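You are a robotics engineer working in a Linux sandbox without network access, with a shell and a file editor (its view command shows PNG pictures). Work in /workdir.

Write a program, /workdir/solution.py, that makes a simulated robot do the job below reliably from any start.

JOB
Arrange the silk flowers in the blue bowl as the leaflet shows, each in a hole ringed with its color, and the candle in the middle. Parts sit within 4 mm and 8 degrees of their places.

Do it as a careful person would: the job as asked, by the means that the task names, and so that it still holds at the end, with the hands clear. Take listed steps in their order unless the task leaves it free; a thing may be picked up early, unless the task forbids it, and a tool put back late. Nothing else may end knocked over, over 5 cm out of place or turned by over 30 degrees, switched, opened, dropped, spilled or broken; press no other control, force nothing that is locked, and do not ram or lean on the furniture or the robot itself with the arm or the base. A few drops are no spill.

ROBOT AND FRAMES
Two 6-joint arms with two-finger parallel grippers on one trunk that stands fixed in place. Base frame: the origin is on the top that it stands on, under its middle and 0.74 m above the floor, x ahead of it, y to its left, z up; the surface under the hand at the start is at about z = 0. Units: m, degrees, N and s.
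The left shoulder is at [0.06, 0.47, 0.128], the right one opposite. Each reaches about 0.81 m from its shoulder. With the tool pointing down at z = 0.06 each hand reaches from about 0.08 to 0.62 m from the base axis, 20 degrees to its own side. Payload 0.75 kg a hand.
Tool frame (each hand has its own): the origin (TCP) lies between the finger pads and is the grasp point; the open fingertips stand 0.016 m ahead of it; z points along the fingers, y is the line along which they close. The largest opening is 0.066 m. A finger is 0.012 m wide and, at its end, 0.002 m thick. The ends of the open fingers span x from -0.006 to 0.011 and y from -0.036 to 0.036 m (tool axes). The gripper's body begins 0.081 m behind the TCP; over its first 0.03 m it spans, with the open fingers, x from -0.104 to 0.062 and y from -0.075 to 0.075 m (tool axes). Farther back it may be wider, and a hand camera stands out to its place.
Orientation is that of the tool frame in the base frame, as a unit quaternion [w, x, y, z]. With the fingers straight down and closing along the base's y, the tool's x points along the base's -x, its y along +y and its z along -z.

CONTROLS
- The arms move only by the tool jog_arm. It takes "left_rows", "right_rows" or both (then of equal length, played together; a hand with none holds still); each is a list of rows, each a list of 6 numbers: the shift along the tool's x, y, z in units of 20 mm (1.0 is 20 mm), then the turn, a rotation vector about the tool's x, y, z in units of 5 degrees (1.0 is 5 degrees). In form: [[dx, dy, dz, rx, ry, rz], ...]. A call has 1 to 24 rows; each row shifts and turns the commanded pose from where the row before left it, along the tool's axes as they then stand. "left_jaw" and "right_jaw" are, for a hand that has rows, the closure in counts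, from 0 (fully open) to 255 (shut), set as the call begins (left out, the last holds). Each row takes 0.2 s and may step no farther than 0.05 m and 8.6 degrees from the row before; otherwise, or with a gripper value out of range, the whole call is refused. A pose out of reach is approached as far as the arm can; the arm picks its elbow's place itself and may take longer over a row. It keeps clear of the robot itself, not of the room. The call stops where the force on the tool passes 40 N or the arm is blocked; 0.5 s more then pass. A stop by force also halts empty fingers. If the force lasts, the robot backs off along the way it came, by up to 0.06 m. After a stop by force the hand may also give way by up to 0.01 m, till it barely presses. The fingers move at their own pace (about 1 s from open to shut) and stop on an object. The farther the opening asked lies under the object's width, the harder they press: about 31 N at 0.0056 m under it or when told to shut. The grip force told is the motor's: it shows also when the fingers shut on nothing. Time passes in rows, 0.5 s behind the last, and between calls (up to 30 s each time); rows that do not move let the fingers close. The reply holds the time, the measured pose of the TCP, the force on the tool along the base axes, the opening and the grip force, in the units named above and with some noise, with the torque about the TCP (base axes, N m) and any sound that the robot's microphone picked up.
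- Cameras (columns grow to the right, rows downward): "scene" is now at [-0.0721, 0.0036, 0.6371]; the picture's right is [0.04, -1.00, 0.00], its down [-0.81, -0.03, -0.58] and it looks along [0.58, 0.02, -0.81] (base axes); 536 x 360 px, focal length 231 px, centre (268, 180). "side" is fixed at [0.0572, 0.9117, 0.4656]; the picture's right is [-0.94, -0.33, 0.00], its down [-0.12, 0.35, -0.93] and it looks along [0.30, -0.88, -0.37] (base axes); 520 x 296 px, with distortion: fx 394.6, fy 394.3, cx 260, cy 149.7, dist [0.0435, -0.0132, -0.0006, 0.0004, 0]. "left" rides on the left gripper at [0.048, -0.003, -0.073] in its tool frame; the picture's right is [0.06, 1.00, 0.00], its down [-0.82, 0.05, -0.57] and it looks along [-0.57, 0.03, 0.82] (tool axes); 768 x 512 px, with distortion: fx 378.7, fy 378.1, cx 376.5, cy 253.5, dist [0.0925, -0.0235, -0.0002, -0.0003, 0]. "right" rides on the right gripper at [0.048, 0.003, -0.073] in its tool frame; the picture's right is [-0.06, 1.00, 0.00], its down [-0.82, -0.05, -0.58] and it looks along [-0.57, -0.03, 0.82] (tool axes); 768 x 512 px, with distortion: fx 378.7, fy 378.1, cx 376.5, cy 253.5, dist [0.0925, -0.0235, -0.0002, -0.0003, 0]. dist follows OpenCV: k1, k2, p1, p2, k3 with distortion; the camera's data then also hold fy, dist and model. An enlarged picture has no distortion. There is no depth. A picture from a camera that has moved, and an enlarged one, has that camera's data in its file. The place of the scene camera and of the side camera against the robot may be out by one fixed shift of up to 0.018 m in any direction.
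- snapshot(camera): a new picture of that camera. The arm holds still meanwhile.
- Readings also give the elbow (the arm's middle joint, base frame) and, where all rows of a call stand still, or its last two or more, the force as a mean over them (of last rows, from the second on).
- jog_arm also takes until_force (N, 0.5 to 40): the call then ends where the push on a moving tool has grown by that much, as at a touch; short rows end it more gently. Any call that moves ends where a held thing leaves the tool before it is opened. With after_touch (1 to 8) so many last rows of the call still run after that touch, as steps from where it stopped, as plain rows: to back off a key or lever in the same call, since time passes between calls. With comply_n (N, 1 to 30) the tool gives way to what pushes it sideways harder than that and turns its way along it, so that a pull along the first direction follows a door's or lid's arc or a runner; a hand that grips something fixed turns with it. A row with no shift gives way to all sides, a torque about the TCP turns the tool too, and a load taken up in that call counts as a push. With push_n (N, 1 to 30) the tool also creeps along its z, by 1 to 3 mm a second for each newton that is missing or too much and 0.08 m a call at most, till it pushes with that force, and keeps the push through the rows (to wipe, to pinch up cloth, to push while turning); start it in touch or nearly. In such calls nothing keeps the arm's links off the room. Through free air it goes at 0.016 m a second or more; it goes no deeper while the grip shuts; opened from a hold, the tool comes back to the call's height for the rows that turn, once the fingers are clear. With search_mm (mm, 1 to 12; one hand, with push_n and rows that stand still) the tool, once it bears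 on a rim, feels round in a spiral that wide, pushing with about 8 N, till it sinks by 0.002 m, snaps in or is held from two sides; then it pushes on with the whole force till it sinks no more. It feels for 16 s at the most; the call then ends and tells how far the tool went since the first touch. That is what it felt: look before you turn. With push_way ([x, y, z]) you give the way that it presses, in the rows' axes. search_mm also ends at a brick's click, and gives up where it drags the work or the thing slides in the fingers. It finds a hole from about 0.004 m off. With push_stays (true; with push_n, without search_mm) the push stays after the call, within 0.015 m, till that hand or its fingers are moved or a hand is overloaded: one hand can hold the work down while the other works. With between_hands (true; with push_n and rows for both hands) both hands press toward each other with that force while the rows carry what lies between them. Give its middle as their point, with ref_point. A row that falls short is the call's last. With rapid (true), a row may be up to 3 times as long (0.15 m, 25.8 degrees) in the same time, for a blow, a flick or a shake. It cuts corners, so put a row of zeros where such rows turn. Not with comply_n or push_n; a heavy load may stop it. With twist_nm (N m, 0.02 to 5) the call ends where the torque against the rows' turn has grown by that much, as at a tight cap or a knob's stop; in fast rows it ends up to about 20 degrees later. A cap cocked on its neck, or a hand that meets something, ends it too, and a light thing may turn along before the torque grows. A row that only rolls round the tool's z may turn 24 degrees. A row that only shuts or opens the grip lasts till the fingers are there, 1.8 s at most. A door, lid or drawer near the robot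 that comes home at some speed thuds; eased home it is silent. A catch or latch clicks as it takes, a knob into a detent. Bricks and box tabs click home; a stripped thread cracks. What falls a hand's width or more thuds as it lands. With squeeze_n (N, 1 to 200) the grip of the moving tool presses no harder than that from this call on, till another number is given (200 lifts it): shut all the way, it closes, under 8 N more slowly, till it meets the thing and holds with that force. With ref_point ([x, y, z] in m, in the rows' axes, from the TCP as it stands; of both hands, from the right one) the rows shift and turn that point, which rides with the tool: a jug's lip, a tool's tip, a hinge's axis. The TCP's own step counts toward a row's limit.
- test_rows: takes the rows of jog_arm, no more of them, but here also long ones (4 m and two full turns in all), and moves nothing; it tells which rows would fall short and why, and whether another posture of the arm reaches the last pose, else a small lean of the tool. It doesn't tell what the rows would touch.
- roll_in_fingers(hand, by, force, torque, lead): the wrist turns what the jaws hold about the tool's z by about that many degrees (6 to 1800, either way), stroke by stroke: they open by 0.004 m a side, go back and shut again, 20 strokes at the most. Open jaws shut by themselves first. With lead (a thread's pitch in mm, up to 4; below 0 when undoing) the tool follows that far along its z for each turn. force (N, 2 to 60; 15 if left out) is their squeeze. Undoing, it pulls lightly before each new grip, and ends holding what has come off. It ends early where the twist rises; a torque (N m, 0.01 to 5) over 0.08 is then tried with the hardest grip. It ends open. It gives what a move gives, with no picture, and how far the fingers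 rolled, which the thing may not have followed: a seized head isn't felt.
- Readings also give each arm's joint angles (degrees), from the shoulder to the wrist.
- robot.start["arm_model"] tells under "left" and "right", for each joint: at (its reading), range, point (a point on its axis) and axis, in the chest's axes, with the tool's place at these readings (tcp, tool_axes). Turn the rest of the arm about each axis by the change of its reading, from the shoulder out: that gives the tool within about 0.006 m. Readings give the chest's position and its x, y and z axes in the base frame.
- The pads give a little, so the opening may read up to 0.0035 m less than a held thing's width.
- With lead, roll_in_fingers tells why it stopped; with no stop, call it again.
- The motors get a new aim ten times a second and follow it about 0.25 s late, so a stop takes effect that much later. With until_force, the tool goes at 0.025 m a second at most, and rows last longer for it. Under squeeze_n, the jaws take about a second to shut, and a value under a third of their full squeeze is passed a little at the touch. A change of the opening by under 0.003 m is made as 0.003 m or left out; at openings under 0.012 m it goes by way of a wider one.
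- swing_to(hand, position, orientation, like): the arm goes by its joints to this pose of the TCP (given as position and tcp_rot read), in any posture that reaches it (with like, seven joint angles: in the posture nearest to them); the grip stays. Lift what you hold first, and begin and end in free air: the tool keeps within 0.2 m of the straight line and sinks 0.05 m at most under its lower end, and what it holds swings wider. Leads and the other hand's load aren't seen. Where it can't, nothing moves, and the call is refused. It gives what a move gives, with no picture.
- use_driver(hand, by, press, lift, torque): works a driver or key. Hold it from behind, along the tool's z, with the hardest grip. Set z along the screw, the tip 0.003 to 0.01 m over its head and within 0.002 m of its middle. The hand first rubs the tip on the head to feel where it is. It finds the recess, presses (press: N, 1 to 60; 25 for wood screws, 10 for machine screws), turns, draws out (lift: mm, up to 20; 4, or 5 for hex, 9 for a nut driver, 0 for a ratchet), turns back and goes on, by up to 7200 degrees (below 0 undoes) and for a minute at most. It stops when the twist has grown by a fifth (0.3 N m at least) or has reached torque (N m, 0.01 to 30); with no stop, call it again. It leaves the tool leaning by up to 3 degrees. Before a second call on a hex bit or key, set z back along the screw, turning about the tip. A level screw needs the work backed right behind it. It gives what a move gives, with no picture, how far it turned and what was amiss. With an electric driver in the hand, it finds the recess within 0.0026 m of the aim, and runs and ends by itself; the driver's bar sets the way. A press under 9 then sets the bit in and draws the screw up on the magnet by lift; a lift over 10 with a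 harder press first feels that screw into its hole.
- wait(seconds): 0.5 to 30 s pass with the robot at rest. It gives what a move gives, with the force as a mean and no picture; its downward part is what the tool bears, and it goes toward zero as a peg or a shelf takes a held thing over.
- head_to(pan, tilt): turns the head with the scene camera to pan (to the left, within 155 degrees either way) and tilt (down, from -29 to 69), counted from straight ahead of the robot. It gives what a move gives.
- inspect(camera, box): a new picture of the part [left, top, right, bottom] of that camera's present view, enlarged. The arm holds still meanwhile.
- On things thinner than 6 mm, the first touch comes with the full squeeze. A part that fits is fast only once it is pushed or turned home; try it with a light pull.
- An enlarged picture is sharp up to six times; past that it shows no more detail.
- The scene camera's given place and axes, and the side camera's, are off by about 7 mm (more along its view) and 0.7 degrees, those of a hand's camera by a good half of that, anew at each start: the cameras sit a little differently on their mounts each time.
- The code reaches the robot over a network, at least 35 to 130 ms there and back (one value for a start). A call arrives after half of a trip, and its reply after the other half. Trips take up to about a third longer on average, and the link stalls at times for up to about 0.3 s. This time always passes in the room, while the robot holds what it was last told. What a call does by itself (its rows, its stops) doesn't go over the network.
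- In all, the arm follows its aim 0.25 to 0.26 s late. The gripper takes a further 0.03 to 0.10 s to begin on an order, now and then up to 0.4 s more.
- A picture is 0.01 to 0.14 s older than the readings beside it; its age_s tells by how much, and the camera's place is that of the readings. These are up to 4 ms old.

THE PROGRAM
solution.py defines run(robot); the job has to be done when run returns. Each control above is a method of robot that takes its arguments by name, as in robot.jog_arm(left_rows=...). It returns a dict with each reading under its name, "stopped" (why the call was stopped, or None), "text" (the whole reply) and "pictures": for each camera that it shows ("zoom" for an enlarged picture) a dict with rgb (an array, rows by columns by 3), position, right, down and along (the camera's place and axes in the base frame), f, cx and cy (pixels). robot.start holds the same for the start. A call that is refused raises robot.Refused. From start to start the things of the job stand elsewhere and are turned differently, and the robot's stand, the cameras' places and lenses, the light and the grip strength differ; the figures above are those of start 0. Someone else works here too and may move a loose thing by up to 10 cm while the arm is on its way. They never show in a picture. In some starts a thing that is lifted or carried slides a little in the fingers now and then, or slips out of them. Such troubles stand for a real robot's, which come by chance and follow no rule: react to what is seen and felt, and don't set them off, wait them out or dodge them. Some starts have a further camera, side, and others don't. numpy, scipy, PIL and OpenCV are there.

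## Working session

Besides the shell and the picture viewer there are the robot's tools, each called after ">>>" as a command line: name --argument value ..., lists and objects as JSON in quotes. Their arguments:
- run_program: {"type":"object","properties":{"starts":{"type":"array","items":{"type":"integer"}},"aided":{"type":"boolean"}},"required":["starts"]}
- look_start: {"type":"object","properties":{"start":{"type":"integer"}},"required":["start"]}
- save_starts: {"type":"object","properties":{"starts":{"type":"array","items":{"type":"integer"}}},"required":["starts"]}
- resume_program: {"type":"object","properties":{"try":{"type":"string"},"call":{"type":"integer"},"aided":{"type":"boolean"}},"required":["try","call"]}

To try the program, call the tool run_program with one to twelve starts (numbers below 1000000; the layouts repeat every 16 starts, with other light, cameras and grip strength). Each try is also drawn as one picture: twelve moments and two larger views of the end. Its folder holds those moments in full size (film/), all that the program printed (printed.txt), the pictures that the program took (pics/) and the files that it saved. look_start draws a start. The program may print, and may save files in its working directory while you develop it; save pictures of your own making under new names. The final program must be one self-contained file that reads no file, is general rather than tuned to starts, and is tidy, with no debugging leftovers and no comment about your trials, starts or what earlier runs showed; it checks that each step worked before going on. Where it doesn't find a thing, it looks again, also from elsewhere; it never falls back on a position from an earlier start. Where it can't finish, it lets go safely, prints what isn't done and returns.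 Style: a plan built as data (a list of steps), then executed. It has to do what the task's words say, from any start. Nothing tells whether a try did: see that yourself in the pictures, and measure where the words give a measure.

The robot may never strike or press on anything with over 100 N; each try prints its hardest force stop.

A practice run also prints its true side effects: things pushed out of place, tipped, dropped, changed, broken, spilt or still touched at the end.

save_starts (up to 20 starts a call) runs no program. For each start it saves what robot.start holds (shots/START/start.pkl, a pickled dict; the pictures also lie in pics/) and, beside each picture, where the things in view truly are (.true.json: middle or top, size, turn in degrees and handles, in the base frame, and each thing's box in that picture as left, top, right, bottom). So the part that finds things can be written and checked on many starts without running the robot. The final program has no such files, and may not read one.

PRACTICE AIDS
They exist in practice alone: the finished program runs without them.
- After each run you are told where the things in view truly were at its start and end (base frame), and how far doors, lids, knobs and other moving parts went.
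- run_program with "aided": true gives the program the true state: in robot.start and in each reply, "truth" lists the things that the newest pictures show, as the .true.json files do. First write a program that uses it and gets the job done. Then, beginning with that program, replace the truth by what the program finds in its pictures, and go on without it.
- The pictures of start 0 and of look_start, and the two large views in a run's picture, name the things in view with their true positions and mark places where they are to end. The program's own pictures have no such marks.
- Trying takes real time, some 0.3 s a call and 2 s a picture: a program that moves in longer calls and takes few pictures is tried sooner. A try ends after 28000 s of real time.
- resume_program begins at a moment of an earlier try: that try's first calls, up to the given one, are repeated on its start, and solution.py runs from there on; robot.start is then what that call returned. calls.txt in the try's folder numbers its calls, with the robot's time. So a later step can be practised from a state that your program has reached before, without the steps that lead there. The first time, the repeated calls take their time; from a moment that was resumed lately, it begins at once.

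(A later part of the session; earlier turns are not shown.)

>>> run_program --starts '[172,173,174,175,177,178,179,180]'

```text
start 172: the program ran to its end; ended at 1140 s after 593 calls; force stops 0; side effects: none; picture: runs/055_start172/film.png
truly, at the start (base frame, m): footed bowl middle [0.244, -0.073, 0.036], turned -161.0 degrees; flower frog middle [0.168, 0.201, 0.027], turned 118.0 degrees; white silk chrysanthemum middle [0.467, -0.165, 0.016], turned -143.0 degrees; red silk rose middle [0.292, -0.559, 0.013], turned 82.0 degrees; white silk chrysanthemum middle [0.461, 0.224, 0.016], turned 94.0 degrees; red silk rose middle [0.072, -0.296, 0.013], turned 1.0 degrees; white silk chrysanthemum middle [0.365, 0.09, 0.016], turned -108.0 degrees; red silk rose middle [0.461, -0.265, 0.013], turned -132.0 degrees; yellow silk tulip middle [0.432, -0.447, 0.011], turned -37.0 degrees; yellow silk tulip middle [0.389, -0.095, 0.011], turned -73.0 degrees; yellow silk tulip middle [0.669, -0.519, 0.011], turned -153.0 degrees; taper candle middle [0.38, 0.318, 0.102], turned -90.0 degrees; stem holder middle [0.37, -0.33, 0.018], turned -90.0 degrees; stem holder middle [0.26, -0.33, 0.018], turned -90.0 degrees; stem holder middle [0.38, 0.25, 0.018], turned -90.0 degrees
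truly, at the end (base frame, m): footed bowl middle [0.243, -0.075, 0.036], turned -164.0 degrees; flower frog middle [0.242, -0.075, 0.074], turned 157.0 degrees; white silk chrysanthemum middle [0.187, -0.052, 0.105], turned 25.0 degrees; red silk rose middle [0.195, -0.112, 0.106], turned -31.0 degrees; white silk chrysanthemum middle [0.251, -0.135, 0.105], turned -118.0 degrees; red silk rose middle [0.299, -0.097, 0.106], turned 68.0 degrees; white silk chrysanthemum middle [0.29, -0.039, 0.105], turned -110.0 degrees; red silk rose middle [0.237, -0.015, 0.105], turned -7.0 degrees; yellow silk tulip middle [0.26, -0.037, 0.138], turned 119.0 degrees; yellow silk tulip middle [0.2, -0.079, 0.138], turned 50.0 degrees; yellow silk tulip middle [0.268, -0.11, 0.138], turned -136.0 degrees; taper candle middle [0.243, -0.076, 0.172], turned -142.0 degrees; stem holder middle [0.26, -0.33, 0.018], turned -90.0 degrees; stem holder middle [0.37, -0.33, 0.018], turned -90.0 degrees
The centerpiece is done.

start 173: the program ran to its end; ended at 1205 s after 653 calls; force stops 0; side effects: none; picture: runs/055_start173/film.png
truly, at the start (base frame, m): footed bowl middle [0.362, 0.079, 0.036], turned 2.0 degrees; flower frog middle [0.241, 0.252, 0.027], turned 94.0 degrees; white silk chrysanthemum middle [0.501, -0.203, 0.016], turned -131.0 degrees; red silk rose middle [0.219, 0.06, 0.013], turned 154.0 degrees; white silk chrysanthemum middle [0.372, 0.558, 0.016], turned 5.0 degrees; red silk rose middle [0.289, -0.182, 0.067], turned 63.0 degrees; white silk chrysanthemum middle [0.251, 0.41, 0.016], turned 88.0 degrees; red silk rose middle [0.124, -0.188, 0.013], turned -14.0 degrees; yellow silk tulip middle [0.388, -0.043, 0.011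], turned -40.0 degrees; yellow silk tulip middle [0.351, -0.4, 0.011], turned 131.0 degrees; yellow silk tulip middle [0.415, -0.423, 0.016], turned -117.0 degrees; taper candle middle [0.364, 0.412, 0.102], turned -76.0 degrees; stem holder middle [0.38, 0.346, 0.018], turned -76.0 degrees; stem holder middle [0.291, -0.217, 0.018], turned -87.0 degrees; stem holder middle [0.4, -0.211, 0.018], turned -87.0 degrees; centerpiece leaflet middle [0.585, 0.086, 0.133], turned -93.0 degrees
truly, at the end (base frame, m): footed bowl middle [0.362, 0.079, 0.036], turned 2.0 degrees; flower frog middle [0.362, 0.08, 0.074], turned -15.0 degrees; white silk chrysanthemum middle [0.42, 0.064, 0.105], turned 81.0 degrees; red silk rose middle [0.404, 0.122, 0.106], turned -171.0 degrees; white silk chrysanthemum middle [0.32, 0.037, 0.105], turned -119.0 degrees; red silk rose middle [0.303, 0.096, 0.105], turned 107.0 degrees; white silk chrysanthemum middle [0.347, 0.138, 0.105], turned -92.0 degrees; red silk rose middle [0.379, 0.022, 0.106], turned 57.0 degrees; yellow silk tulip middle [0.403, 0.092, 0.138], turned -25.0 degrees; yellow silk tulip middle [0.331, 0.108, 0.138], turned 100.0 degrees; yellow silk tulip middle [0.351, 0.039, 0.138], turned 6.0 degrees; taper candle middle [0.363, 0.08, 0.172], turned -179.0 degrees; stem holder middle [0.38, 0.346, 0.018], turned -76.0 degrees
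set the candle: the left arm was stopped on its way (stopped in row 9 (left hand): the held thing left the tool; the commanded pose is now the measured one)
The centerpiece is done.

start 174: the program ran to its end; ended at 1075 s after 599 calls; force stops 0; side effects: none; picture: runs/055_start174/film.png
truly, at the start (base frame, m): footed bowl middle [0.367, 0.103, 0.036], turned -80.0 degrees; flower frog middle [0.08, 0.205, 0.027], turned 6.0 degrees; white silk chrysanthemum middle [0.183, -0.19, 0.016], turned -167.0 degrees; red silk rose middle [0.383, -0.335, 0.029], turned 158.0 degrees; white silk chrysanthemum middle [0.291, 0.522, 0.016], turned -14.0 degrees; red silk rose middle [0.514, -0.169, 0.013], turned -50.0 degrees; white silk chrysanthemum middle [0.404, 0.292, 0.016], turned 80.0 degrees; red silk rose middle [0.19, 0.069, 0.013], turned -55.0 degrees; yellow silk tulip middle [0.388, -0.046, 0.011], turned 88.0 degrees; yellow silk tulip middle [0.257, -0.364, 0.011], turned 108.0 degrees; yellow silk tulip middle [0.185, -0.073, 0.011], turned 178.0 degrees; taper candle middle [0.272, 0.447, 0.102], turned -67.0 degrees; stem holder middle [0.37, -0.18, 0.018], turned -90.0 degrees; stem holder middle [0.26, -0.18, 0.018], turned -90.0 degrees; stem holder middle [0.299, 0.384, 0.018], turned -67.0 degrees; centerpiece leaflet middle [0.63, 0.161, 0.133], turned -92.0 degrees
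truly, at the end (base frame, m): footed bowl middle [0.367, 0.103, 0.036], turned -80.0 degrees; flower frog middle [0.368, 0.103, 0.074], turned 106.0 degrees; white silk chrysanthemum middle [0.326, 0.06, 0.105], turned -31.0 degrees; red silk rose middle [0.311, 0.118, 0.106], turned -15.0 degrees; white silk chrysanthemum middle [0.426, 0.089, 0.105], turned -91.0 degrees; red silk rose middle [0.385, 0.046, 0.106], turned 58.0 degrees; white silk chrysanthemum middle [0.352, 0.161, 0.105], turned -69.0 degrees; red silk rose middle [0.41, 0.145, 0.106], turned -115.0 degrees; yellow silk tulip middle [0.357, 0.062, 0.138], turned 85.0 degrees; yellow silk tulip middle [0.336, 0.132, 0.138], turned 145.0 degrees; yellow silk tulip middle [0.409, 0.116, 0.138], turned -30.0 degrees; taper candle middle [0.368, 0.103, 0.172], turned 151.0 degrees; stem holder middle [0.299, 0.384, 0.018], turned -67.0 degrees
The centerpiece is done.

start 175: the program ran to its end; ended at 1438 s after 764 calls; force stops 0; side effects: none; picture: runs/055_start175/film.png
truly, at the start (base frame, m): footed bowl middle [0.238, 0.202, 0.036], turned 5.0 degrees; flower frog middle [0.058, 0.249, 0.027], turned -23.0 degrees; white silk chrysanthemum middle [0.107, -0.103, 0.016], turned 90.0 degrees; red silk rose middle [0.409, 0.194, 0.013], turned 51.0 degrees; white silk chrysanthemum middle [0.228, 0.503, 0.016], turned 117.0 degrees; red silk rose middle [0.385, 0.009, 0.013], turned 14.0 degrees; white silk chrysanthemum middle [0.392, 0.5, 0.016], turned 90.0 degrees; red silk rose middle [0.334, 0.109, 0.014], turned -71.0 degrees; yellow silk tulip middle [0.44, -0.109, 0.011], turned 21.0 degrees; yellow silk tulip middle [0.439, -0.27, 0.011], turned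 83.0 degrees; yellow silk tulip middle [0.37, -0.214, 0.011], turned 2.0 degrees; taper candle middle [0.326, 0.504, 0.102], turned -89.0 degrees; stem holder middle [0.327, 0.436, 0.018], turned -89.0 degrees; stem holder middle [0.32, -0.13, 0.018], turned -90.0 degrees; stem holder middle [0.199, -0.132, 0.018], turned -97.0 degrees
truly, at the end (base frame, m): footed bowl middle [0.238, 0.202, 0.036], turned 5.0 degrees; flower frog middle [0.24, 0.202, 0.074], turned 120.0 degrees; white silk chrysanthemum middle [0.3, 0.201, 0.105], turned 86.0 degrees; red silk rose middle [0.269, 0.254, 0.106], turned -168.0 degrees; white silk chrysanthemum middle [0.209, 0.149, 0.105], turned -137.0 degrees; red silk rose middle [0.18, 0.2, 0.106], turned -48.0 degrees; white silk chrysanthemum middle [0.21, 0.254, 0.105], turned -43.0 degrees; red silk rose middle [0.27, 0.148, 0.105], turned -96.0 degrees; yellow silk tulip middle [0.238, 0.159, 0.138], turned 147.0 degrees; yellow silk tulip middle [0.276, 0.224, 0.138], turned -29.0 degrees; yellow silk tulip middle [0.202, 0.222, 0.138], turned 167.0 degrees; taper candle middle [0.24, 0.201, 0.172], turned 106.0 degrees; stem holder middle [0.327, 0.436, 0.018], turned -89.0 degrees
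put the frog into the bowl: the frog is not where it should be
set white chrysanthemum 2: something keeps the fingers from the white chrysanthemum
set white chrysanthemum 3: the fingers did not close on the white chrysanthemum
The centerpiece is done.

start 177: the program ran to its end; ended at 1184 s after 629 calls; force stops 0; side effects: none; picture: runs/055_start177/film.png
truly, at the start (base frame, m): footed bowl middle [0.237, 0.162, 0.036], turned -18.0 degrees; flower frog middle [0.449, 0.133, 0.027], turned -56.0 degrees; white silk chrysanthemum middle [0.262, -0.283, 0.016], turned 180.0 degrees; red silk rose middle [0.114, -0.081, 0.013], turned -22.0 degrees; white silk chrysanthemum middle [0.326, 0.429, 0.016], turned 54.0 degrees; red silk rose middle [0.472, -0.041, 0.013], turned 45.0 degrees; white silk chrysanthemum middle [0.476, 0.279, 0.016], turned -108.0 degrees; red silk rose middle [0.51, -0.19, 0.013], turned -164.0 degrees; yellow silk tulip middle [0.158, 0.023, 0.011], turned -52.0 degrees; yellow silk tulip middle [0.14, -0.177, 0.011], turned -2.0 degrees; yellow silk tulip middle [0.294, -0.358, 0.01], turned -134.0 degrees; taper candle middle [0.418, 0.442, 0.102], turned -89.0 degrees; stem holder middle [0.232, -0.117, 0.018], turned -100.0 degrees; stem holder middle [0.407, -0.214, 0.018], turned -84.0 degrees; centerpiece leaflet middle [0.664, 0.026, 0.133], turned -91.0 degrees; stem holder middle [0.418, 0.374, 0.018], turned -89.0 degrees
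truly, at the end (base frame, m): footed bowl middle [0.237, 0.162, 0.036], turned -18.0 degrees; flower frog middle [0.238, 0.162, 0.074], turned 135.0 degrees; white silk chrysanthemum middle [0.222, 0.103, 0.105], turned 179.0 degrees; red silk rose middle [0.179, 0.145, 0.105], turned -117.0 degrees; white silk chrysanthemum middle [0.296, 0.177, 0.105], turned -66.0 degrees; red silk rose middle [0.253, 0.219, 0.106], turned -143.0 degrees; white silk chrysanthemum middle [0.195, 0.204, 0.105], turned -28.0 degrees; red silk rose middle [0.282, 0.118, 0.105], turned -62.0 degrees; yellow silk tulip middle [0.268, 0.193, 0.138], turned 1.0 degrees; yellow silk tulip middle [0.249, 0.121, 0.138], turned -169.0 degrees; yellow silk tulip middle [0.196, 0.173, 0.138], turned -3.0 degrees; taper candle middle [0.237, 0.162, 0.172], turned 156.0 degrees; stem holder middle [0.417, 0.374, 0.018], turned -89.0 degrees
set red rose 1: the right arm was stopped on its way (stopped in row 13 (right hand): the held thing left the tool; the commanded pose is now the measured one)
The centerpiece is done.

start 178: the program ran to its end; ended at 1074 s after 598 calls; force stops 0; side effects: none; picture: runs/055_start178/film.png
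truly, at the start (base frame, m): footed bowl middle [0.348, 0.023, 0.036], turned -9.0 degrees; flower frog middle [0.269, 0.21, 0.027], turned -96.0 degrees; white silk chrysanthemum middle [0.217, -0.339, 0.016], turned -138.0 degrees; red silk rose middle [0.188, -0.124, 0.017], turned -156.0 degrees; white silk chrysanthemum middle [0.516, 0.356, 0.016], turned -97.0 degrees; red silk rose middle [0.303, -0.433, 0.013], turned 136.0 degrees; white silk chrysanthemum middle [0.305, 0.371, 0.016], turned -55.0 degrees; red silk rose middle [0.528, -0.397, 0.013], turned 101.0 degrees; yellow silk tulip middle [0.197, -0.076, 0.011], turned 126.0 degrees; yellow silk tulip middle [0.601, -0.258, 0.01], turned -153.0 degrees; yellow silk tulip middle [0.574, -0.299, 0.011], turned 24.0 degrees; taper candle middle [0.432, 0.398, 0.102], turned -94.0 degrees; stem holder middle [0.29, -0.255, 0.018], turned -85.0 degrees; stem holder middle [0.42, -0.23, 0.018], turned -90.0 degrees; stem holder middle [0.428, 0.33, 0.018], turned -94.0 degrees; centerpiece leaflet middle [0.67, 0.074, 0.133], turned -93.0 degrees
truly, at the end (base frame, m): footed bowl middle [0.387, -0.027, 0.036], turned -9.0 degrees; flower frog middle [0.387, -0.028, 0.074], turned -119.0 degrees; white silk chrysanthemum middle [0.448, -0.027, 0.105], turned 133.0 degrees; red silk rose middle [0.418, 0.025, 0.105], turned -3.0 degrees; white silk chrysanthemum middle [0.355, 0.023, 0.105], turned -4.0 degrees; red silk rose middle [0.328, -0.03, 0.106], turned -47.0 degrees; white silk chrysanthemum middle [0.358, -0.081, 0.105], turned -102.0 degrees; red silk rose middle [0.419, -0.078, 0.106], turned 73.0 degrees; yellow silk tulip middle [0.387, -0.071, 0.138], turned 137.0 degrees;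 yellow silk tulip middle [0.351, -0.008, 0.138], turned -94.0 degrees; yellow silk tulip middle [0.424, -0.007, 0.138], turned 106.0 degrees; taper candle middle [0.388, -0.028, 0.172], turned 177.0 degrees
put the frog into the bowl: the frog is not where it should be
The centerpiece is done.

start 179: the program ran to its end; ended at 1127 s after 594 calls; force stops 0; side effects: none; picture: runs/055_start179/film.png
truly, at the start (base frame, m): footed bowl middle [0.244, 0.087, 0.036], turned 112.0 degrees; flower frog middle [0.238, 0.28, 0.027], turned -79.0 degrees; white silk chrysanthemum middle [0.294, -0.368, 0.016], turned -8.0 degrees; red silk rose middle [0.13, -0.06, 0.013], turned -88.0 degrees; white silk chrysanthemum middle [0.198, 0.373, 0.016], turned 76.0 degrees; red silk rose middle [0.188, -0.327, 0.013], turned 89.0 degrees; white silk chrysanthemum middle [0.438, 0.275, 0.016], turned 40.0 degrees; red silk rose middle [0.157, -0.159, 0.013], turned 7.0 degrees; yellow silk tulip middle [0.457, 0.194, 0.011], turned 146.0 degrees; yellow silk tulip middle [0.352, -0.348, 0.011], turned 21.0 degrees; yellow silk tulip middle [0.462, -0.241, 0.011], turned -173.0 degrees; taper candle middle [0.371, 0.5, 0.102], turned -88.0 degrees; stem holder middle [0.37, -0.18, 0.018], turned -90.0 degrees; stem holder middle [0.26, -0.18, 0.018], turned -90.0 degrees; centerpiece leaflet middle [0.624, 0.142, 0.133], turned -88.0 degrees; stem holder middle [0.373, 0.432, 0.018], turned -88.0 degrees
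truly, at the end (base frame, m): footed bowl middle [0.244, 0.087, 0.036], turned 112.0 degrees; flower frog middle [0.243, 0.085, 0.074], turned -16.0 degrees; white silk chrysanthemum middle [0.302, 0.069, 0.105], turned 6.0 degrees; red silk rose middle [0.259, 0.028, 0.106], turned 45.0 degrees; white silk chrysanthemum middle [0.2, 0.043, 0.105], turned 176.0 degrees; red silk rose middle [0.286, 0.127, 0.106], turned 176.0 degrees; white silk chrysanthemum middle [0.229, 0.144, 0.105], turned -124.0 degrees; red silk rose middle [0.184, 0.103, 0.105], turned 159.0 degrees; yellow silk tulip middle [0.215, 0.117, 0.138], turned -7.0 degrees; yellow silk tulip middle [0.232, 0.043, 0.138], turned 150.0 degrees; yellow silk tulip middle [0.285, 0.095, 0.138], turned -138.0 degrees; taper candle middle [0.244, 0.085, 0.172], turned 145.0 degrees; stem holder middle [0.373, 0.433, 0.018], turned -87.0 degrees
The centerpiece is done.

start 180: the program ran to its end; ended at 1023 s after 562 calls; force stops 0; side effects: none; picture: runs/055_start180/film.png
truly, at the start (base frame, m): footed bowl middle [0.295, 0.124, 0.036], turned -171.0 degrees; flower frog middle [0.285, 0.331, 0.027], turned 140.0 degrees; white silk chrysanthemum middle [0.175, -0.316, 0.016], turned -53.0 degrees; red silk rose middle [0.378, -0.094, 0.013], turned -58.0 degrees; white silk chrysanthemum middle [0.344, 0.484, 0.016], turned -110.0 degrees; red silk rose middle [0.404, -0.467, 0.013], turned 69.0 degrees; white silk chrysanthemum middle [0.491, 0.325, 0.016], turned -49.0 degrees; red silk rose middle [0.554, -0.262, 0.013], turned 121.0 degrees; yellow silk tulip middle [0.481, 0.022, 0.011], turned -161.0 degrees; yellow silk tulip middle [0.466, -0.402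, 0.011], turned 113.0 degrees; yellow silk tulip middle [0.176, -0.232, 0.011], turned 23.0 degrees; taper candle middle [0.414, 0.441, 0.102], turned -86.0 degrees; stem holder middle [0.261, -0.217, 0.018], turned -85.0 degrees; stem holder middle [0.385, -0.274, 0.018], turned -82.0 degrees; stem holder middle [0.419, 0.373, 0.018], turned -86.0 degrees; centerpiece leaflet middle [0.676, 0.043, 0.133], turned -92.0 degrees
truly, at the end (base frame, m): footed bowl middle [0.295, 0.124, 0.036], turned -171.0 degrees; flower frog middle [0.295, 0.124, 0.074], turned 135.0 degrees; white silk chrysanthemum middle [0.253, 0.166, 0.105], turned 39.0 degrees; red silk rose middle [0.311, 0.18, 0.106], turned -98.0 degrees; white silk chrysanthemum middle [0.353, 0.14, 0.105], turned -142.0 degrees; red silk rose middle [0.339, 0.082, 0.106], turned 56.0 degrees; white silk chrysanthemum middle [0.28, 0.065, 0.105], turned -122.0 degrees; red silk rose middle [0.238, 0.108, 0.106], turned -2.0 degrees; yellow silk tulip middle [0.254, 0.134, 0.138], turned 71.0 degrees; yellow silk tulip middle [0.326, 0.153, 0.138], turned 148.0 degrees; yellow silk tulip middle [0.305, 0.082, 0.138], turned 89.0 degrees; taper candle middle [0.295, 0.124, 0.172], turned -130.0 degrees; stem holder middle [0.417, 0.373, 0.018], turned -86.0 degrees
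The centerpiece is done.
```

```bash
cd /workdir; md5sum solution.py /tmp/final_055.py; ls runs/055_start178 | head -20; ls runs/055_start178/film; cat runs/055_start178/printed.txt; head -c 1500 runs/055_start178/calls.txt
```

```text
52f09bd0e2fdc5b14855edca3f0d613e  solution.py
52f09bd0e2fdc5b14855edca3f0d613e  /tmp/final_055.py
calls.txt
film
film.png
pics
printed.txt
solution.py
00_0s.png
01_34s.png
02_77s.png
03_123s.png
04_174s.png
05_252s.png
06_350s.png
07_487s.png
08_672s.png
09_786s.png
10_919s.png
11_1074s.png
put the frog into the bowl: the frog is not where it should be
The centerpiece is done.
1 1.9 s jog_arm
2 2.7 s swing_to
3 6.0 s jog_arm
4 7.8 s jog_arm
5 8.6 s swing_to
6 11.4 s jog_arm
7 12.5 s head_to
8 12.6 s snapshot
9 12.8 s inspect
10 14.1 s inspect
11 14.2 s inspect
12 14.2 s inspect
13 14.3 s inspect
14 14.4 s inspect
15 14.5 s inspect
16 17.4 s inspect
17 20.2 s jog_arm
18 20.2 s snapshot
19 24.6 s jog_arm
20 24.7 s snapshot
21 29.3 s jog_arm
22 29.3 s snapshot
23 34.4 s jog_arm
24 34.4 s snapshot
25 40.2 s jog_arm
26 41.6 s jog_arm
27 41.7 s snapshot
28 45.5 s jog_arm
29 45.6 s snapshot
30 49.4 s jog_arm
31 52.8 s jog_arm
32 52.9 s snapshot
33 59.2 s jog_arm
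34 59.3 s snapshot
35 63.9 s jog_arm
36 64.0 s snapshot
37 69.7 s jog_arm
38 71.1 s jog_arm
39 71.2 s snapshot
40 74.2 s jog_arm
41 74.2 s snapshot
42 77.3 s jog_arm
43 77.3 s snapshot
44 83.0 s jog_arm
45 85.3 s jog_arm
46 85.4 s inspect
47 86.5 s head_to
48 86.6 s snapshot
49 86.7 s inspect
50 87.8 s inspect
51 87.9 s inspect
52 88.0 s inspect
53 88.0 s inspect
54 88.1 s inspect
55 88.2 s inspect
56 98.3 s jog_arm
57 98.4 s snapshot
58 100.8 s jog_arm
59 100.8 s snapshot
60 103.0 s jog_arm
61 108.5 s jog_arm
62 111.8 s jog_arm
63 111.9 s snapshot
64 113.9 s jog_arm
65 114.9 s jog_arm
66 115.9 s jog_arm
67 117.5 s jog_arm
68 119.0 s jog_arm
69 120.4 s jog_arm
70 122.6 s jog_arm
71 125.6 s jog_arm
72 131.0 s jog_arm
73 134.8 s jog_arm
74 134.8 s inspect
75 134.9 s snapshot
76 135.8 s jog_arm
77 137.4 s jog_arm
78 142.8 s jog_arm
79 146.6 s jog_arm
80 149.0 s jog_arm
81 151.0 s jog_arm
82 152.8 s j
```

View /workdir/runs/055_start178/film.png

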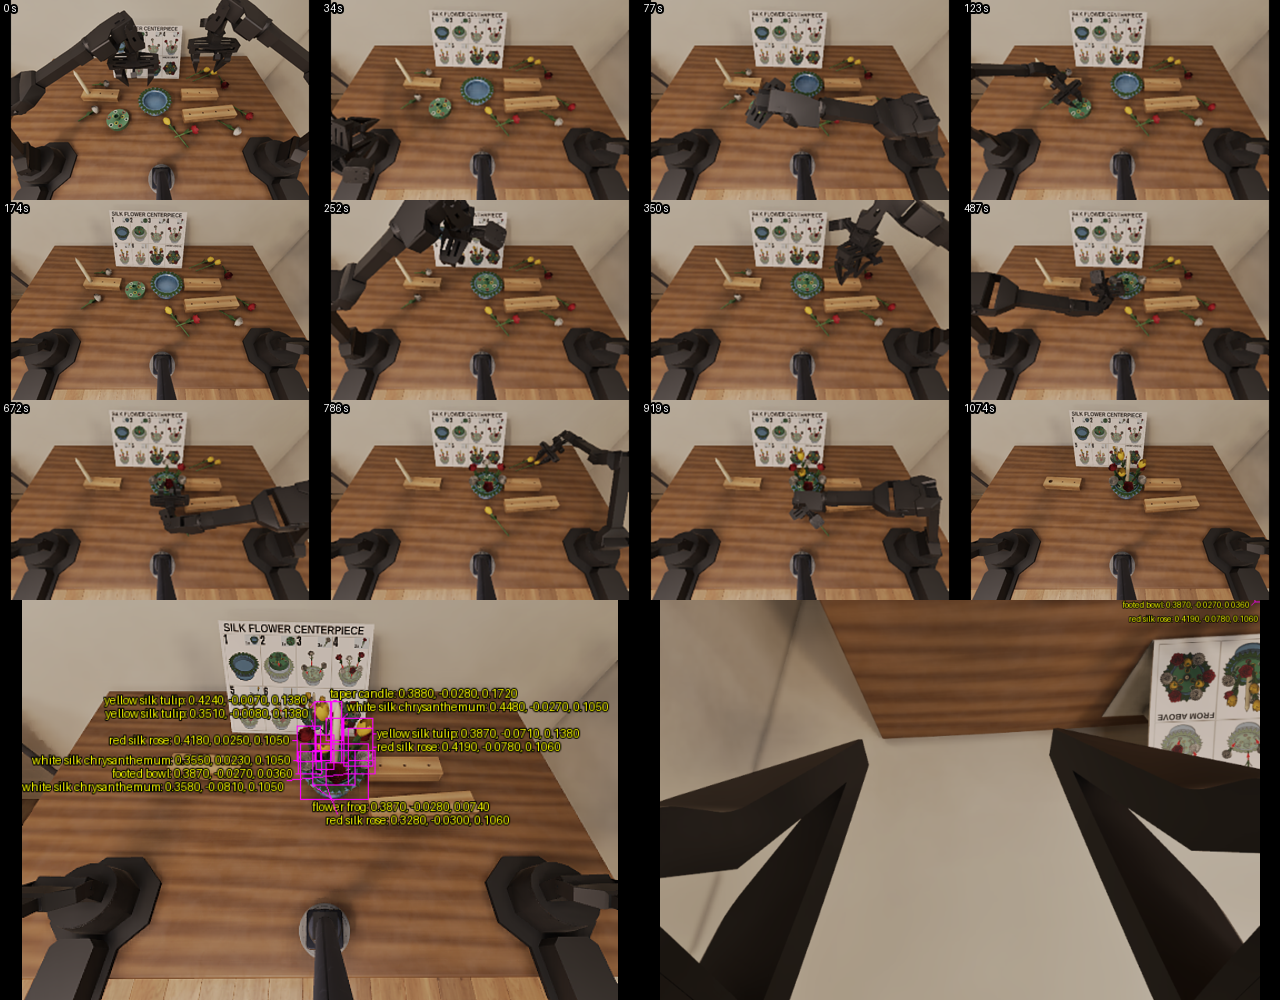

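>>> run_program --starts '[181,182,183,184,185,186,187,224]'

```text
start 181: the program ran to its end; ended at 1084 s after 587 calls; force stops 0; side effects: none; picture: runs/056_start181/film.png
truly, at the start (base frame, m): footed bowl middle [0.378, 0.119, 0.036], turned 95.0 degrees; flower frog middle [0.149, 0.276, 0.027], turned -115.0 degrees; white silk chrysanthemum middle [0.515, -0.152, 0.016], turned -108.0 degrees; red silk rose middle [0.222, -0.534, 0.014], turned -163.0 degrees; white silk chrysanthemum middle [0.373, 0.536, 0.016], turned -4.0 degrees; red silk rose middle [0.323, -0.403, 0.016], turned -70.0 degrees; white silk chrysanthemum middle [0.542, 0.342, 0.052], turned -46.0 degrees; red silk rose middle [0.188, -0.017, 0.013], turned 74.0 degrees; yellow silk tulip middle [0.416, -0.383, 0.011], turned 83.0 degrees; yellow silk tulip middle [0.306, -0.043, 0.011], turned -141.0 degrees; yellow silk tulip middle [0.362, -0.461, 0.011], turned -91.0 degrees; taper candle middle [0.406, 0.464, 0.102], turned -70.0 degrees; stem holder middle [0.363, -0.258, 0.018], turned -84.0 degrees; stem holder middle [0.228, -0.222, 0.018], turned -96.0 degrees; stem holder middle [0.429, 0.4, 0.018], turned -70.0 degrees; centerpiece leaflet middle [0.64, 0.133, 0.133], turned -84.0 degrees
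truly, at the end (base frame, m): footed bowl middle [0.378, 0.119, 0.036], turned 95.0 degrees; flower frog middle [0.378, 0.117, 0.074], turned -116.0 degrees; white silk chrysanthemum middle [0.352, 0.063, 0.105], turned 85.0 degrees; red silk rose middle [0.41, 0.068, 0.106], turned 150.0 degrees; white silk chrysanthemum middle [0.438, 0.123, 0.105], turned -72.0 degrees; red silk rose middle [0.405, 0.172, 0.106], turned -26.0 degrees; white silk chrysanthemum middle [0.344, 0.167, 0.105], turned -14.0 degrees; red silk rose middle [0.319, 0.112, 0.106], turned -48.0 degrees; yellow silk tulip middle [0.381, 0.075, 0.138], turned -170.0 degrees; yellow silk tulip middle [0.411, 0.143, 0.138], turned 3.0 degrees; yellow silk tulip middle [0.339, 0.135, 0.138], turned 68.0 degrees; taper candle middle [0.377, 0.117, 0.172], turned 89.0 degrees; stem holder middle [0.429, 0.4, 0.018], turned -70.0 degrees
The centerpiece is done.

start 182: the program ran to its end; ended at 1111 s after 607 calls; force stops 0; side effects: none; picture: runs/056_start182/film.png
truly, at the start (base frame, m): footed bowl middle [0.238, 0.05, 0.036], turned 74.0 degrees; flower frog middle [0.24, 0.27, 0.027], turned -39.0 degrees; white silk chrysanthemum middle [0.278, -0.394, 0.016], turned -170.0 degrees; red silk rose middle [0.511, -0.106, 0.013], turned -162.0 degrees; white silk chrysanthemum middle [0.54, 0.347, 0.016], turned 90.0 degrees; red silk rose middle [0.135, -0.165, 0.013], turned -156.0 degrees; white silk chrysanthemum middle [0.273, 0.407, 0.016], turned -150.0 degrees; red silk rose middle [0.538, -0.029, 0.013], turned -156.0 degrees; yellow silk tulip middle [0.497, 0.118, 0.011], turned 132.0 degrees; yellow silk tulip middle [0.374, -0.39, 0.011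], turned -49.0 degrees; yellow silk tulip middle [0.501, -0.263, 0.011], turned 142.0 degrees; taper candle middle [0.464, 0.437, 0.102], turned -77.0 degrees; stem holder middle [0.302, -0.22, 0.018], turned -92.0 degrees; stem holder middle [0.411, -0.223, 0.018], turned -92.0 degrees; stem holder middle [0.48, 0.371, 0.018], turned -77.0 degrees; centerpiece leaflet middle [0.669, 0.05, 0.133], turned -90.0 degrees
truly, at the end (base frame, m): footed bowl middle [0.238, 0.05, 0.036], turned 74.0 degrees; flower frog middle [0.238, 0.05, 0.074], turned 75.0 degrees; white silk chrysanthemum middle [0.18, 0.035, 0.105], turned 91.0 degrees; red silk rose middle [0.298, 0.067, 0.105], turned -10.0 degrees; white silk chrysanthemum middle [0.281, 0.008, 0.105], turned -137.0 degrees; red silk rose middle [0.223, -0.007, 0.106], turned 54.0 degrees; white silk chrysanthemum middle [0.253, 0.109, 0.105], turned 4.0 degrees; red silk rose middle [0.198, 0.095, 0.106], turned 21.0 degrees; yellow silk tulip middle [0.227, 0.091, 0.138], turned 106.0 degrees; yellow silk tulip middle [0.208, 0.02, 0.138], turned 149.0 degrees; yellow silk tulip middle [0.279, 0.039, 0.138], turned -175.0 degrees; taper candle middle [0.239, 0.05, 0.172], turned -134.0 degrees
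set white chrysanthemum 3: the white chrysanthemum is not where it was seen
The centerpiece is done.

start 183: the program ran to its end; ended at 1052 s after 562 calls; force stops 0; side effects: none; picture: runs/056_start183/film.png
truly, at the start (base frame, m): footed bowl middle [0.282, 0.113, 0.036], turned 3.0 degrees; flower frog middle [0.096, 0.261, 0.027], turned 138.0 degrees; white silk chrysanthemum middle [0.393, -0.388, 0.016], turned -161.0 degrees; red silk rose middle [0.42, 0.063, 0.013], turned 1.0 degrees; white silk chrysanthemum middle [0.35, 0.552, 0.016], turned -9.0 degrees; red silk rose middle [0.558, -0.239, 0.013], turned -156.0 degrees; white silk chrysanthemum middle [0.371, 0.254, 0.016], turned 2.0 degrees; red silk rose middle [0.195, -0.039, 0.013], turned 120.0 degrees; yellow silk tulip middle [0.287, -0.487, 0.01], turned -173.0 degrees; yellow silk tulip middle [0.238, -0.318, 0.011], turned 42.0 degrees; yellow silk tulip middle [0.477, -0.35, 0.011], turned -23.0 degrees; taper candle middle [0.383, 0.457, 0.102], turned -99.0 degrees; stem holder middle [0.352, -0.205, 0.018], turned -95.0 degrees; stem holder middle [0.372, 0.39, 0.018], turned -99.0 degrees; stem holder middle [0.462, -0.216, 0.018], turned -95.0 degrees; centerpiece leaflet middle [0.626, 0.1, 0.133], turned -91.0 degrees
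truly, at the end (base frame, m): footed bowl middle [0.282, 0.113, 0.036], turned 3.0 degrees; flower frog middle [0.283, 0.112, 0.074], turned 135.0 degrees; white silk chrysanthemum middle [0.267, 0.054, 0.105], turned 151.0 degrees; red silk rose middle [0.298, 0.17, 0.106], turned -168.0 degrees; white silk chrysanthemum middle [0.241, 0.155, 0.105], turned -29.0 degrees; red silk rose middle [0.226, 0.097, 0.106], turned 16.0 degrees; white silk chrysanthemum middle [0.341, 0.127, 0.105], turned -117.0 degrees; red silk rose middle [0.327, 0.071, 0.106], turned 50.0 degrees; yellow silk tulip middle [0.314, 0.142, 0.138], turned -10.0 degrees; yellow silk tulip middle [0.242, 0.122, 0.138], turned 130.0 degrees; yellow silk tulip middle [0.294, 0.07, 0.138], turned -155.0 degrees; taper candle middle [0.283, 0.112, 0.172], turned 100.0 degrees; stem holder middle [0.372, 0.39, 0.018], turned -99.0 degrees
The centerpiece is done.

start 184: the program ran to its end; ended at 1787 s after 979 calls; force stops 0; side effects: none; picture: runs/056_start184/film.png
truly, at the start (base frame, m): footed bowl middle [0.227, 0.144, 0.036], turned -101.0 degrees; flower frog middle [0.257, 0.34, 0.027], turned -97.0 degrees; white silk chrysanthemum middle [0.457, -0.363, 0.016], turned 107.0 degrees; red silk rose middle [0.509, -0.102, 0.013], turned -32.0 degrees; white silk chrysanthemum middle [0.449, 0.466, 0.016], turned -137.0 degrees; red silk rose middle [0.167, -0.01, 0.013], turned -102.0 degrees; white silk chrysanthemum middle [0.385, 0.17, 0.016], turned 80.0 degrees; red silk rose middle [0.28, -0.372, 0.014], turned 123.0 degrees; yellow silk tulip middle [0.462, 0.135, 0.011], turned 168.0 degrees; yellow silk tulip middle [0.525, -0.245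, 0.011], turned 162.0 degrees; yellow silk tulip middle [0.38, 0.111, 0.011], turned -44.0 degrees; taper candle middle [0.509, 0.446, 0.102], turned -108.0 degrees; stem holder middle [0.311, -0.147, 0.018], turned -90.0 degrees; stem holder middle [0.42, -0.13, 0.018], turned -90.0 degrees; stem holder middle [0.488, 0.381, 0.018], turned -108.0 degrees; centerpiece leaflet middle [0.666, 0.213, 0.133], turned -91.0 degrees
truly, at the end (base frame, m): footed bowl middle [0.227, 0.144, 0.036], turned -101.0 degrees; flower frog middle [0.226, 0.144, 0.074], turned -118.0 degrees; white silk chrysanthemum middle [0.198, 0.091, 0.105], turned -6.0 degrees; red silk rose middle [0.164, 0.142, 0.105], turned 161.0 degrees; white silk chrysanthemum middle [0.194, 0.195, 0.105], turned -42.0 degrees; red silk rose middle [0.253, 0.196, 0.106], turned -156.0 degrees; white silk chrysanthemum middle [0.286, 0.146, 0.105], turned -162.0 degrees; red silk rose middle [0.257, 0.091, 0.105], turned -135.0 degrees; yellow silk tulip middle [0.188, 0.164, 0.138], turned 60.0 degrees; yellow silk tulip middle [0.705, 0.036, 0.012], turned 124.0 degrees; yellow silk tulip middle [0.262, 0.167, 0.138], turned 50.0 degrees; taper candle middle [0.509, 0.446, 0.102], turned -108.0 degrees
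put the frog into the bowl: the left arm was stopped on its way (stopped in row 9 (left hand): the held thing left the tool; the commanded pose is now the measured one)
set yellow tulip 2: the right arm was stopped on its way (stopped in row 9 (right hand): the held thing left the tool; the commanded pose is now the measured one)
set yellow tulip 3: no loose yellow tulip is in sight
set yellow tulip 3: no loose yellow tulip is in sight
set yellow tulip 3: no loose yellow tulip is in sight
set yellow tulip 3: no loose yellow tulip is in sight
set yellow tulip 3: no loose yellow tulip is in sight
set yellow tulip 3: no loose yellow tulip is in sight
set yellow tulip 3: no loose yellow tulip is in sight
set yellow tulip 3: no loose yellow tulip is in sight
set yellow tulip 3: no loose yellow tulip is in sight
set yellow tulip 3: no loose yellow tulip is in sight
Not done: set yellow tulip 3; set the candle; check the centerpiece and take the hands away

start 185: the program ran to its end; ended at 1212 s after 652 calls; force stops 0; side effects: none; picture: runs/056_start185/film.png
truly, at the start (base frame, m): footed bowl middle [0.375, 0.053, 0.036], turned -91.0 degrees; flower frog middle [0.197, 0.195, 0.027], turned -125.0 degrees; white silk chrysanthemum middle [0.144, -0.254, 0.016], turned -90.0 degrees; red silk rose middle [0.619, -0.313, 0.013], turned 158.0 degrees; white silk chrysanthemum middle [0.505, 0.037, 0.016], turned 95.0 degrees; red silk rose middle [0.193, -0.009, 0.013], turned -77.0 degrees; white silk chrysanthemum middle [0.333, 0.346, 0.016], turned 79.0 degrees; red silk rose middle [0.212, -0.366, 0.013], turned 119.0 degrees; yellow silk tulip middle [0.526, 0.14, 0.011], turned 12.0 degrees; yellow silk tulip middle [0.267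, 0.041, 0.011], turned 10.0 degrees; yellow silk tulip middle [0.502, -0.296, 0.011], turned 11.0 degrees; taper candle middle [0.436, 0.445, 0.102], turned -90.0 degrees; stem holder middle [0.31, -0.23, 0.018], turned -90.0 degrees; stem holder middle [0.42, -0.23, 0.018], turned -90.0 degrees; stem holder middle [0.437, 0.377, 0.018], turned -90.0 degrees
truly, at the end (base frame, m): footed bowl middle [0.375, 0.053, 0.036], turned -91.0 degrees; flower frog middle [0.376, 0.052, 0.074], turned -29.0 degrees; white silk chrysanthemum middle [0.429, 0.024, 0.105], turned 4.0 degrees; red silk rose middle [0.378, -0.007, 0.106], turned 45.0 degrees; white silk chrysanthemum middle [0.324, 0.021, 0.105], turned -166.0 degrees; red silk rose middle [0.324, 0.08, 0.106], turned -66.0 degrees; white silk chrysanthemum middle [0.375, 0.113, 0.105], turned 74.0 degrees; red silk rose middle [0.427, 0.083, 0.106], turned -166.0 degrees; yellow silk tulip middle [0.355, 0.015, 0.138], turned 150.0 degrees; yellow silk tulip middle [0.352, 0.088, 0.138], turned 56.0 degrees; yellow silk tulip middle [0.419, 0.054, 0.138], turned 106.0 degrees; taper candle middle [0.375, 0.052, 0.172], turned -132.0 degrees
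set white chrysanthemum 3: something keeps the fingers from the white chrysanthemum
The centerpiece is done.

start 186: the program ran to its end; ended at 1074 s after 583 calls; force stops 0; side effects: none; picture: runs/056_start186/film.png
truly, at the start (base frame, m): footed bowl middle [0.423, 0.072, 0.036], turned 13.0 degrees; flower frog middle [0.19, 0.105, 0.027], turned 63.0 degrees; white silk chrysanthemum middle [0.355, -0.45, 0.016], turned 36.0 degrees; red silk rose middle [0.522, -0.256, 0.013], turned -114.0 degrees; white silk chrysanthemum middle [0.241, 0.329, 0.016], turned -12.0 degrees; red silk rose middle [0.137, -0.027, 0.013], turned 62.0 degrees; white silk chrysanthemum middle [0.348, 0.279, 0.016], turned -101.0 degrees; red silk rose middle [0.277, -0.232, 0.032], turned 71.0 degrees; yellow silk tulip middle [0.188, -0.096, 0.011], turned 45.0 degrees; yellow silk tulip middle [0.466, -0.085, 0.011], turned -101.0 degrees; yellow silk tulip middle [0.474, -0.383, 0.011], turned 156.0 degrees; taper candle middle [0.443, 0.417, 0.102], turned -91.0 degrees; stem holder middle [0.324, -0.258, 0.018], turned -94.0 degrees; stem holder middle [0.434, -0.265, 0.018], turned -94.0 degrees; stem holder middle [0.442, 0.349, 0.018], turned -91.0 degrees; centerpiece leaflet middle [0.677, 0.121, 0.133], turned -91.0 degrees
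truly, at the end (base frame, m): footed bowl middle [0.423, 0.072, 0.036], turned 13.0 degrees; flower frog middle [0.423, 0.073, 0.074], turned 121.0 degrees; white silk chrysanthemum middle [0.393, 0.02, 0.105], turned 78.0 degrees; red silk rose middle [0.455, 0.022, 0.106], turned 34.0 degrees; white silk chrysanthemum middle [0.391, 0.124, 0.105], turned 25.0 degrees; red silk rose middle [0.453, 0.124, 0.106], turned -52.0 degrees; white silk chrysanthemum middle [0.483, 0.074, 0.105], turned -121.0 degrees; red silk rose middle [0.363, 0.073, 0.106], turned 49.0 degrees; yellow silk tulip middle [0.424, 0.03, 0.138], turned -171.0 degrees; yellow silk tulip middle [0.459, 0.096, 0.138], turned -15.0 degrees; yellow silk tulip middle [0.385, 0.094, 0.138], turned 112.0 degrees; taper candle middle [0.422, 0.072, 0.172], turned -121.0 degrees
put the frog into the bowl: the left arm was stopped on its way (stopped in row 7 (left hand): the held thing left the tool; the commanded pose is now the measured one)
The centerpiece is done.

start 187: the program ran to its end; ended at 1187 s after 642 calls; force stops 0; side effects: none; picture: runs/056_start187/film.png
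truly, at the start (base frame, m): footed bowl middle [0.402, 0.07, 0.036], turned 89.0 degrees; flower frog middle [0.158, 0.235, 0.027], turned 157.0 degrees; white silk chrysanthemum middle [0.166, -0.145, 0.016], turned 71.0 degrees; red silk rose middle [0.248, 0.033, 0.013], turned 155.0 degrees; white silk chrysanthemum middle [0.25, 0.592, 0.016], turned -11.0 degrees; red silk rose middle [0.267, -0.359, 0.013], turned -97.0 degrees; white silk chrysanthemum middle [0.47, 0.37, 0.016], turned -98.0 degrees; red silk rose middle [0.461, -0.255, 0.013], turned -140.0 degrees; yellow silk tulip middle [0.206, -0.345, 0.011], turned -179.0 degrees; yellow silk tulip middle [0.348, -0.357, 0.011], turned 81.0 degrees; yellow silk tulip middle [0.465, -0.146, 0.011], turned 48.0 degrees; taper candle middle [0.326, 0.523, 0.102], turned -80.0 degrees; stem holder middle [0.267, -0.202, 0.018], turned -89.0 degrees; stem holder middle [0.377, -0.2, 0.018], turned -89.0 degrees; centerpiece leaflet middle [0.62, 0.085, 0.133], turned -89.0 degrees; stem holder middle [0.338, 0.456, 0.018], turned -80.0 degrees
truly, at the end (base frame, m): footed bowl middle [0.402, 0.07, 0.036], turned 89.0 degrees; flower frog middle [0.403, 0.069, 0.074], turned 135.0 degrees; white silk chrysanthemum middle [0.359, 0.111, 0.105], turned 9.0 degrees; red silk rose middle [0.418, 0.126, 0.106], turned -147.0 degrees; white silk chrysanthemum middle [0.388, 0.01, 0.105], turned 27.0 degrees; red silk rose middle [0.446, 0.025, 0.105], turned -75.0 degrees; white silk chrysanthemum middle [0.461, 0.085, 0.105], turned -88.0 degrees; red silk rose middle [0.346, 0.052, 0.106], turned -33.0 degrees; yellow silk tulip middle [0.432, 0.1, 0.138], turned -37.0 degrees; yellow silk tulip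 middle [0.414, 0.027, 0.138], turned -154.0 degrees; yellow silk tulip middle [0.361, 0.079, 0.138], turned 104.0 degrees; taper candle middle [0.403, 0.069, 0.172], turned 130.0 degrees; stem holder middle [0.337, 0.456, 0.018], turned -80.0 degrees
set white chrysanthemum 3: something keeps the fingers from the white chrysanthemum
The centerpiece is done.

start 224: the program ran to its end; ended at 1288 s after 677 calls; force stops 0; side effects: none; picture: runs/056_start224/film.png
truly, at the start (base frame, m): footed bowl middle [0.421, 0.144, 0.036], turned -83.0 degrees; flower frog middle [0.254, 0.382, 0.027], turned -116.0 degrees; white silk chrysanthemum middle [0.331, -0.287, 0.016], turned -130.0 degrees; red silk rose middle [0.256, -0.058, 0.013], turned -177.0 degrees; white silk chrysanthemum middle [0.519, 0.317, 0.016], turned -89.0 degrees; red silk rose middle [0.125, 0.104, 0.013], turned -104.0 degrees; white silk chrysanthemum middle [0.424, 0.289, 0.016], turned -112.0 degrees; red silk rose middle [0.504, -0.25, 0.013], turned 39.0 degrees; yellow silk tulip middle [0.521, -0.104, 0.011], turned -178.0 degrees; yellow silk tulip middle [0.418, -0.296, 0.011], turned 93.0 degrees; yellow silk tulip middle [0.234, -0.248, 0.011], turned -156.0 degrees; taper candle middle [0.434, 0.517, 0.102], turned -83.0 degrees; stem holder middle [0.31, -0.13, 0.018], turned -90.0 degrees; stem holder middle [0.42, -0.13, 0.018], turned -90.0 degrees; centerpiece leaflet middle [0.673, 0.18, 0.133], turned -87.0 degrees; stem holder middle [0.442, 0.45, 0.018], turned -83.0 degrees
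truly, at the end (base frame, m): footed bowl middle [0.421, 0.144, 0.036], turned -83.0 degrees; flower frog middle [0.422, 0.144, 0.074], turned -125.0 degrees; white silk chrysanthemum middle [0.389, 0.094, 0.105], turned 111.0 degrees; red silk rose middle [0.363, 0.148, 0.106], turned -18.0 degrees; white silk chrysanthemum middle [0.482, 0.139, 0.105], turned -81.0 degrees; red silk rose middle [0.455, 0.192, 0.106], turned -160.0 degrees; white silk chrysanthemum middle [0.396, 0.198, 0.105], turned 12.0 degrees; red silk rose middle [0.45, 0.09, 0.106], turned 39.0 degrees; yellow silk tulip middle [0.387, 0.169, 0.138], turned 85.0 degrees; yellow silk tulip middle [0.419, 0.1, 0.138], turned -170.0 degrees; yellow silk tulip middle [0.461, 0.163, 0.138], turned -18.0 degrees; taper candle middle [0.422, 0.143, 0.172], turned -114.0 degrees; stem holder middle [0.442, 0.449, 0.018], turned -82.0 degrees
The centerpiece is done.
```

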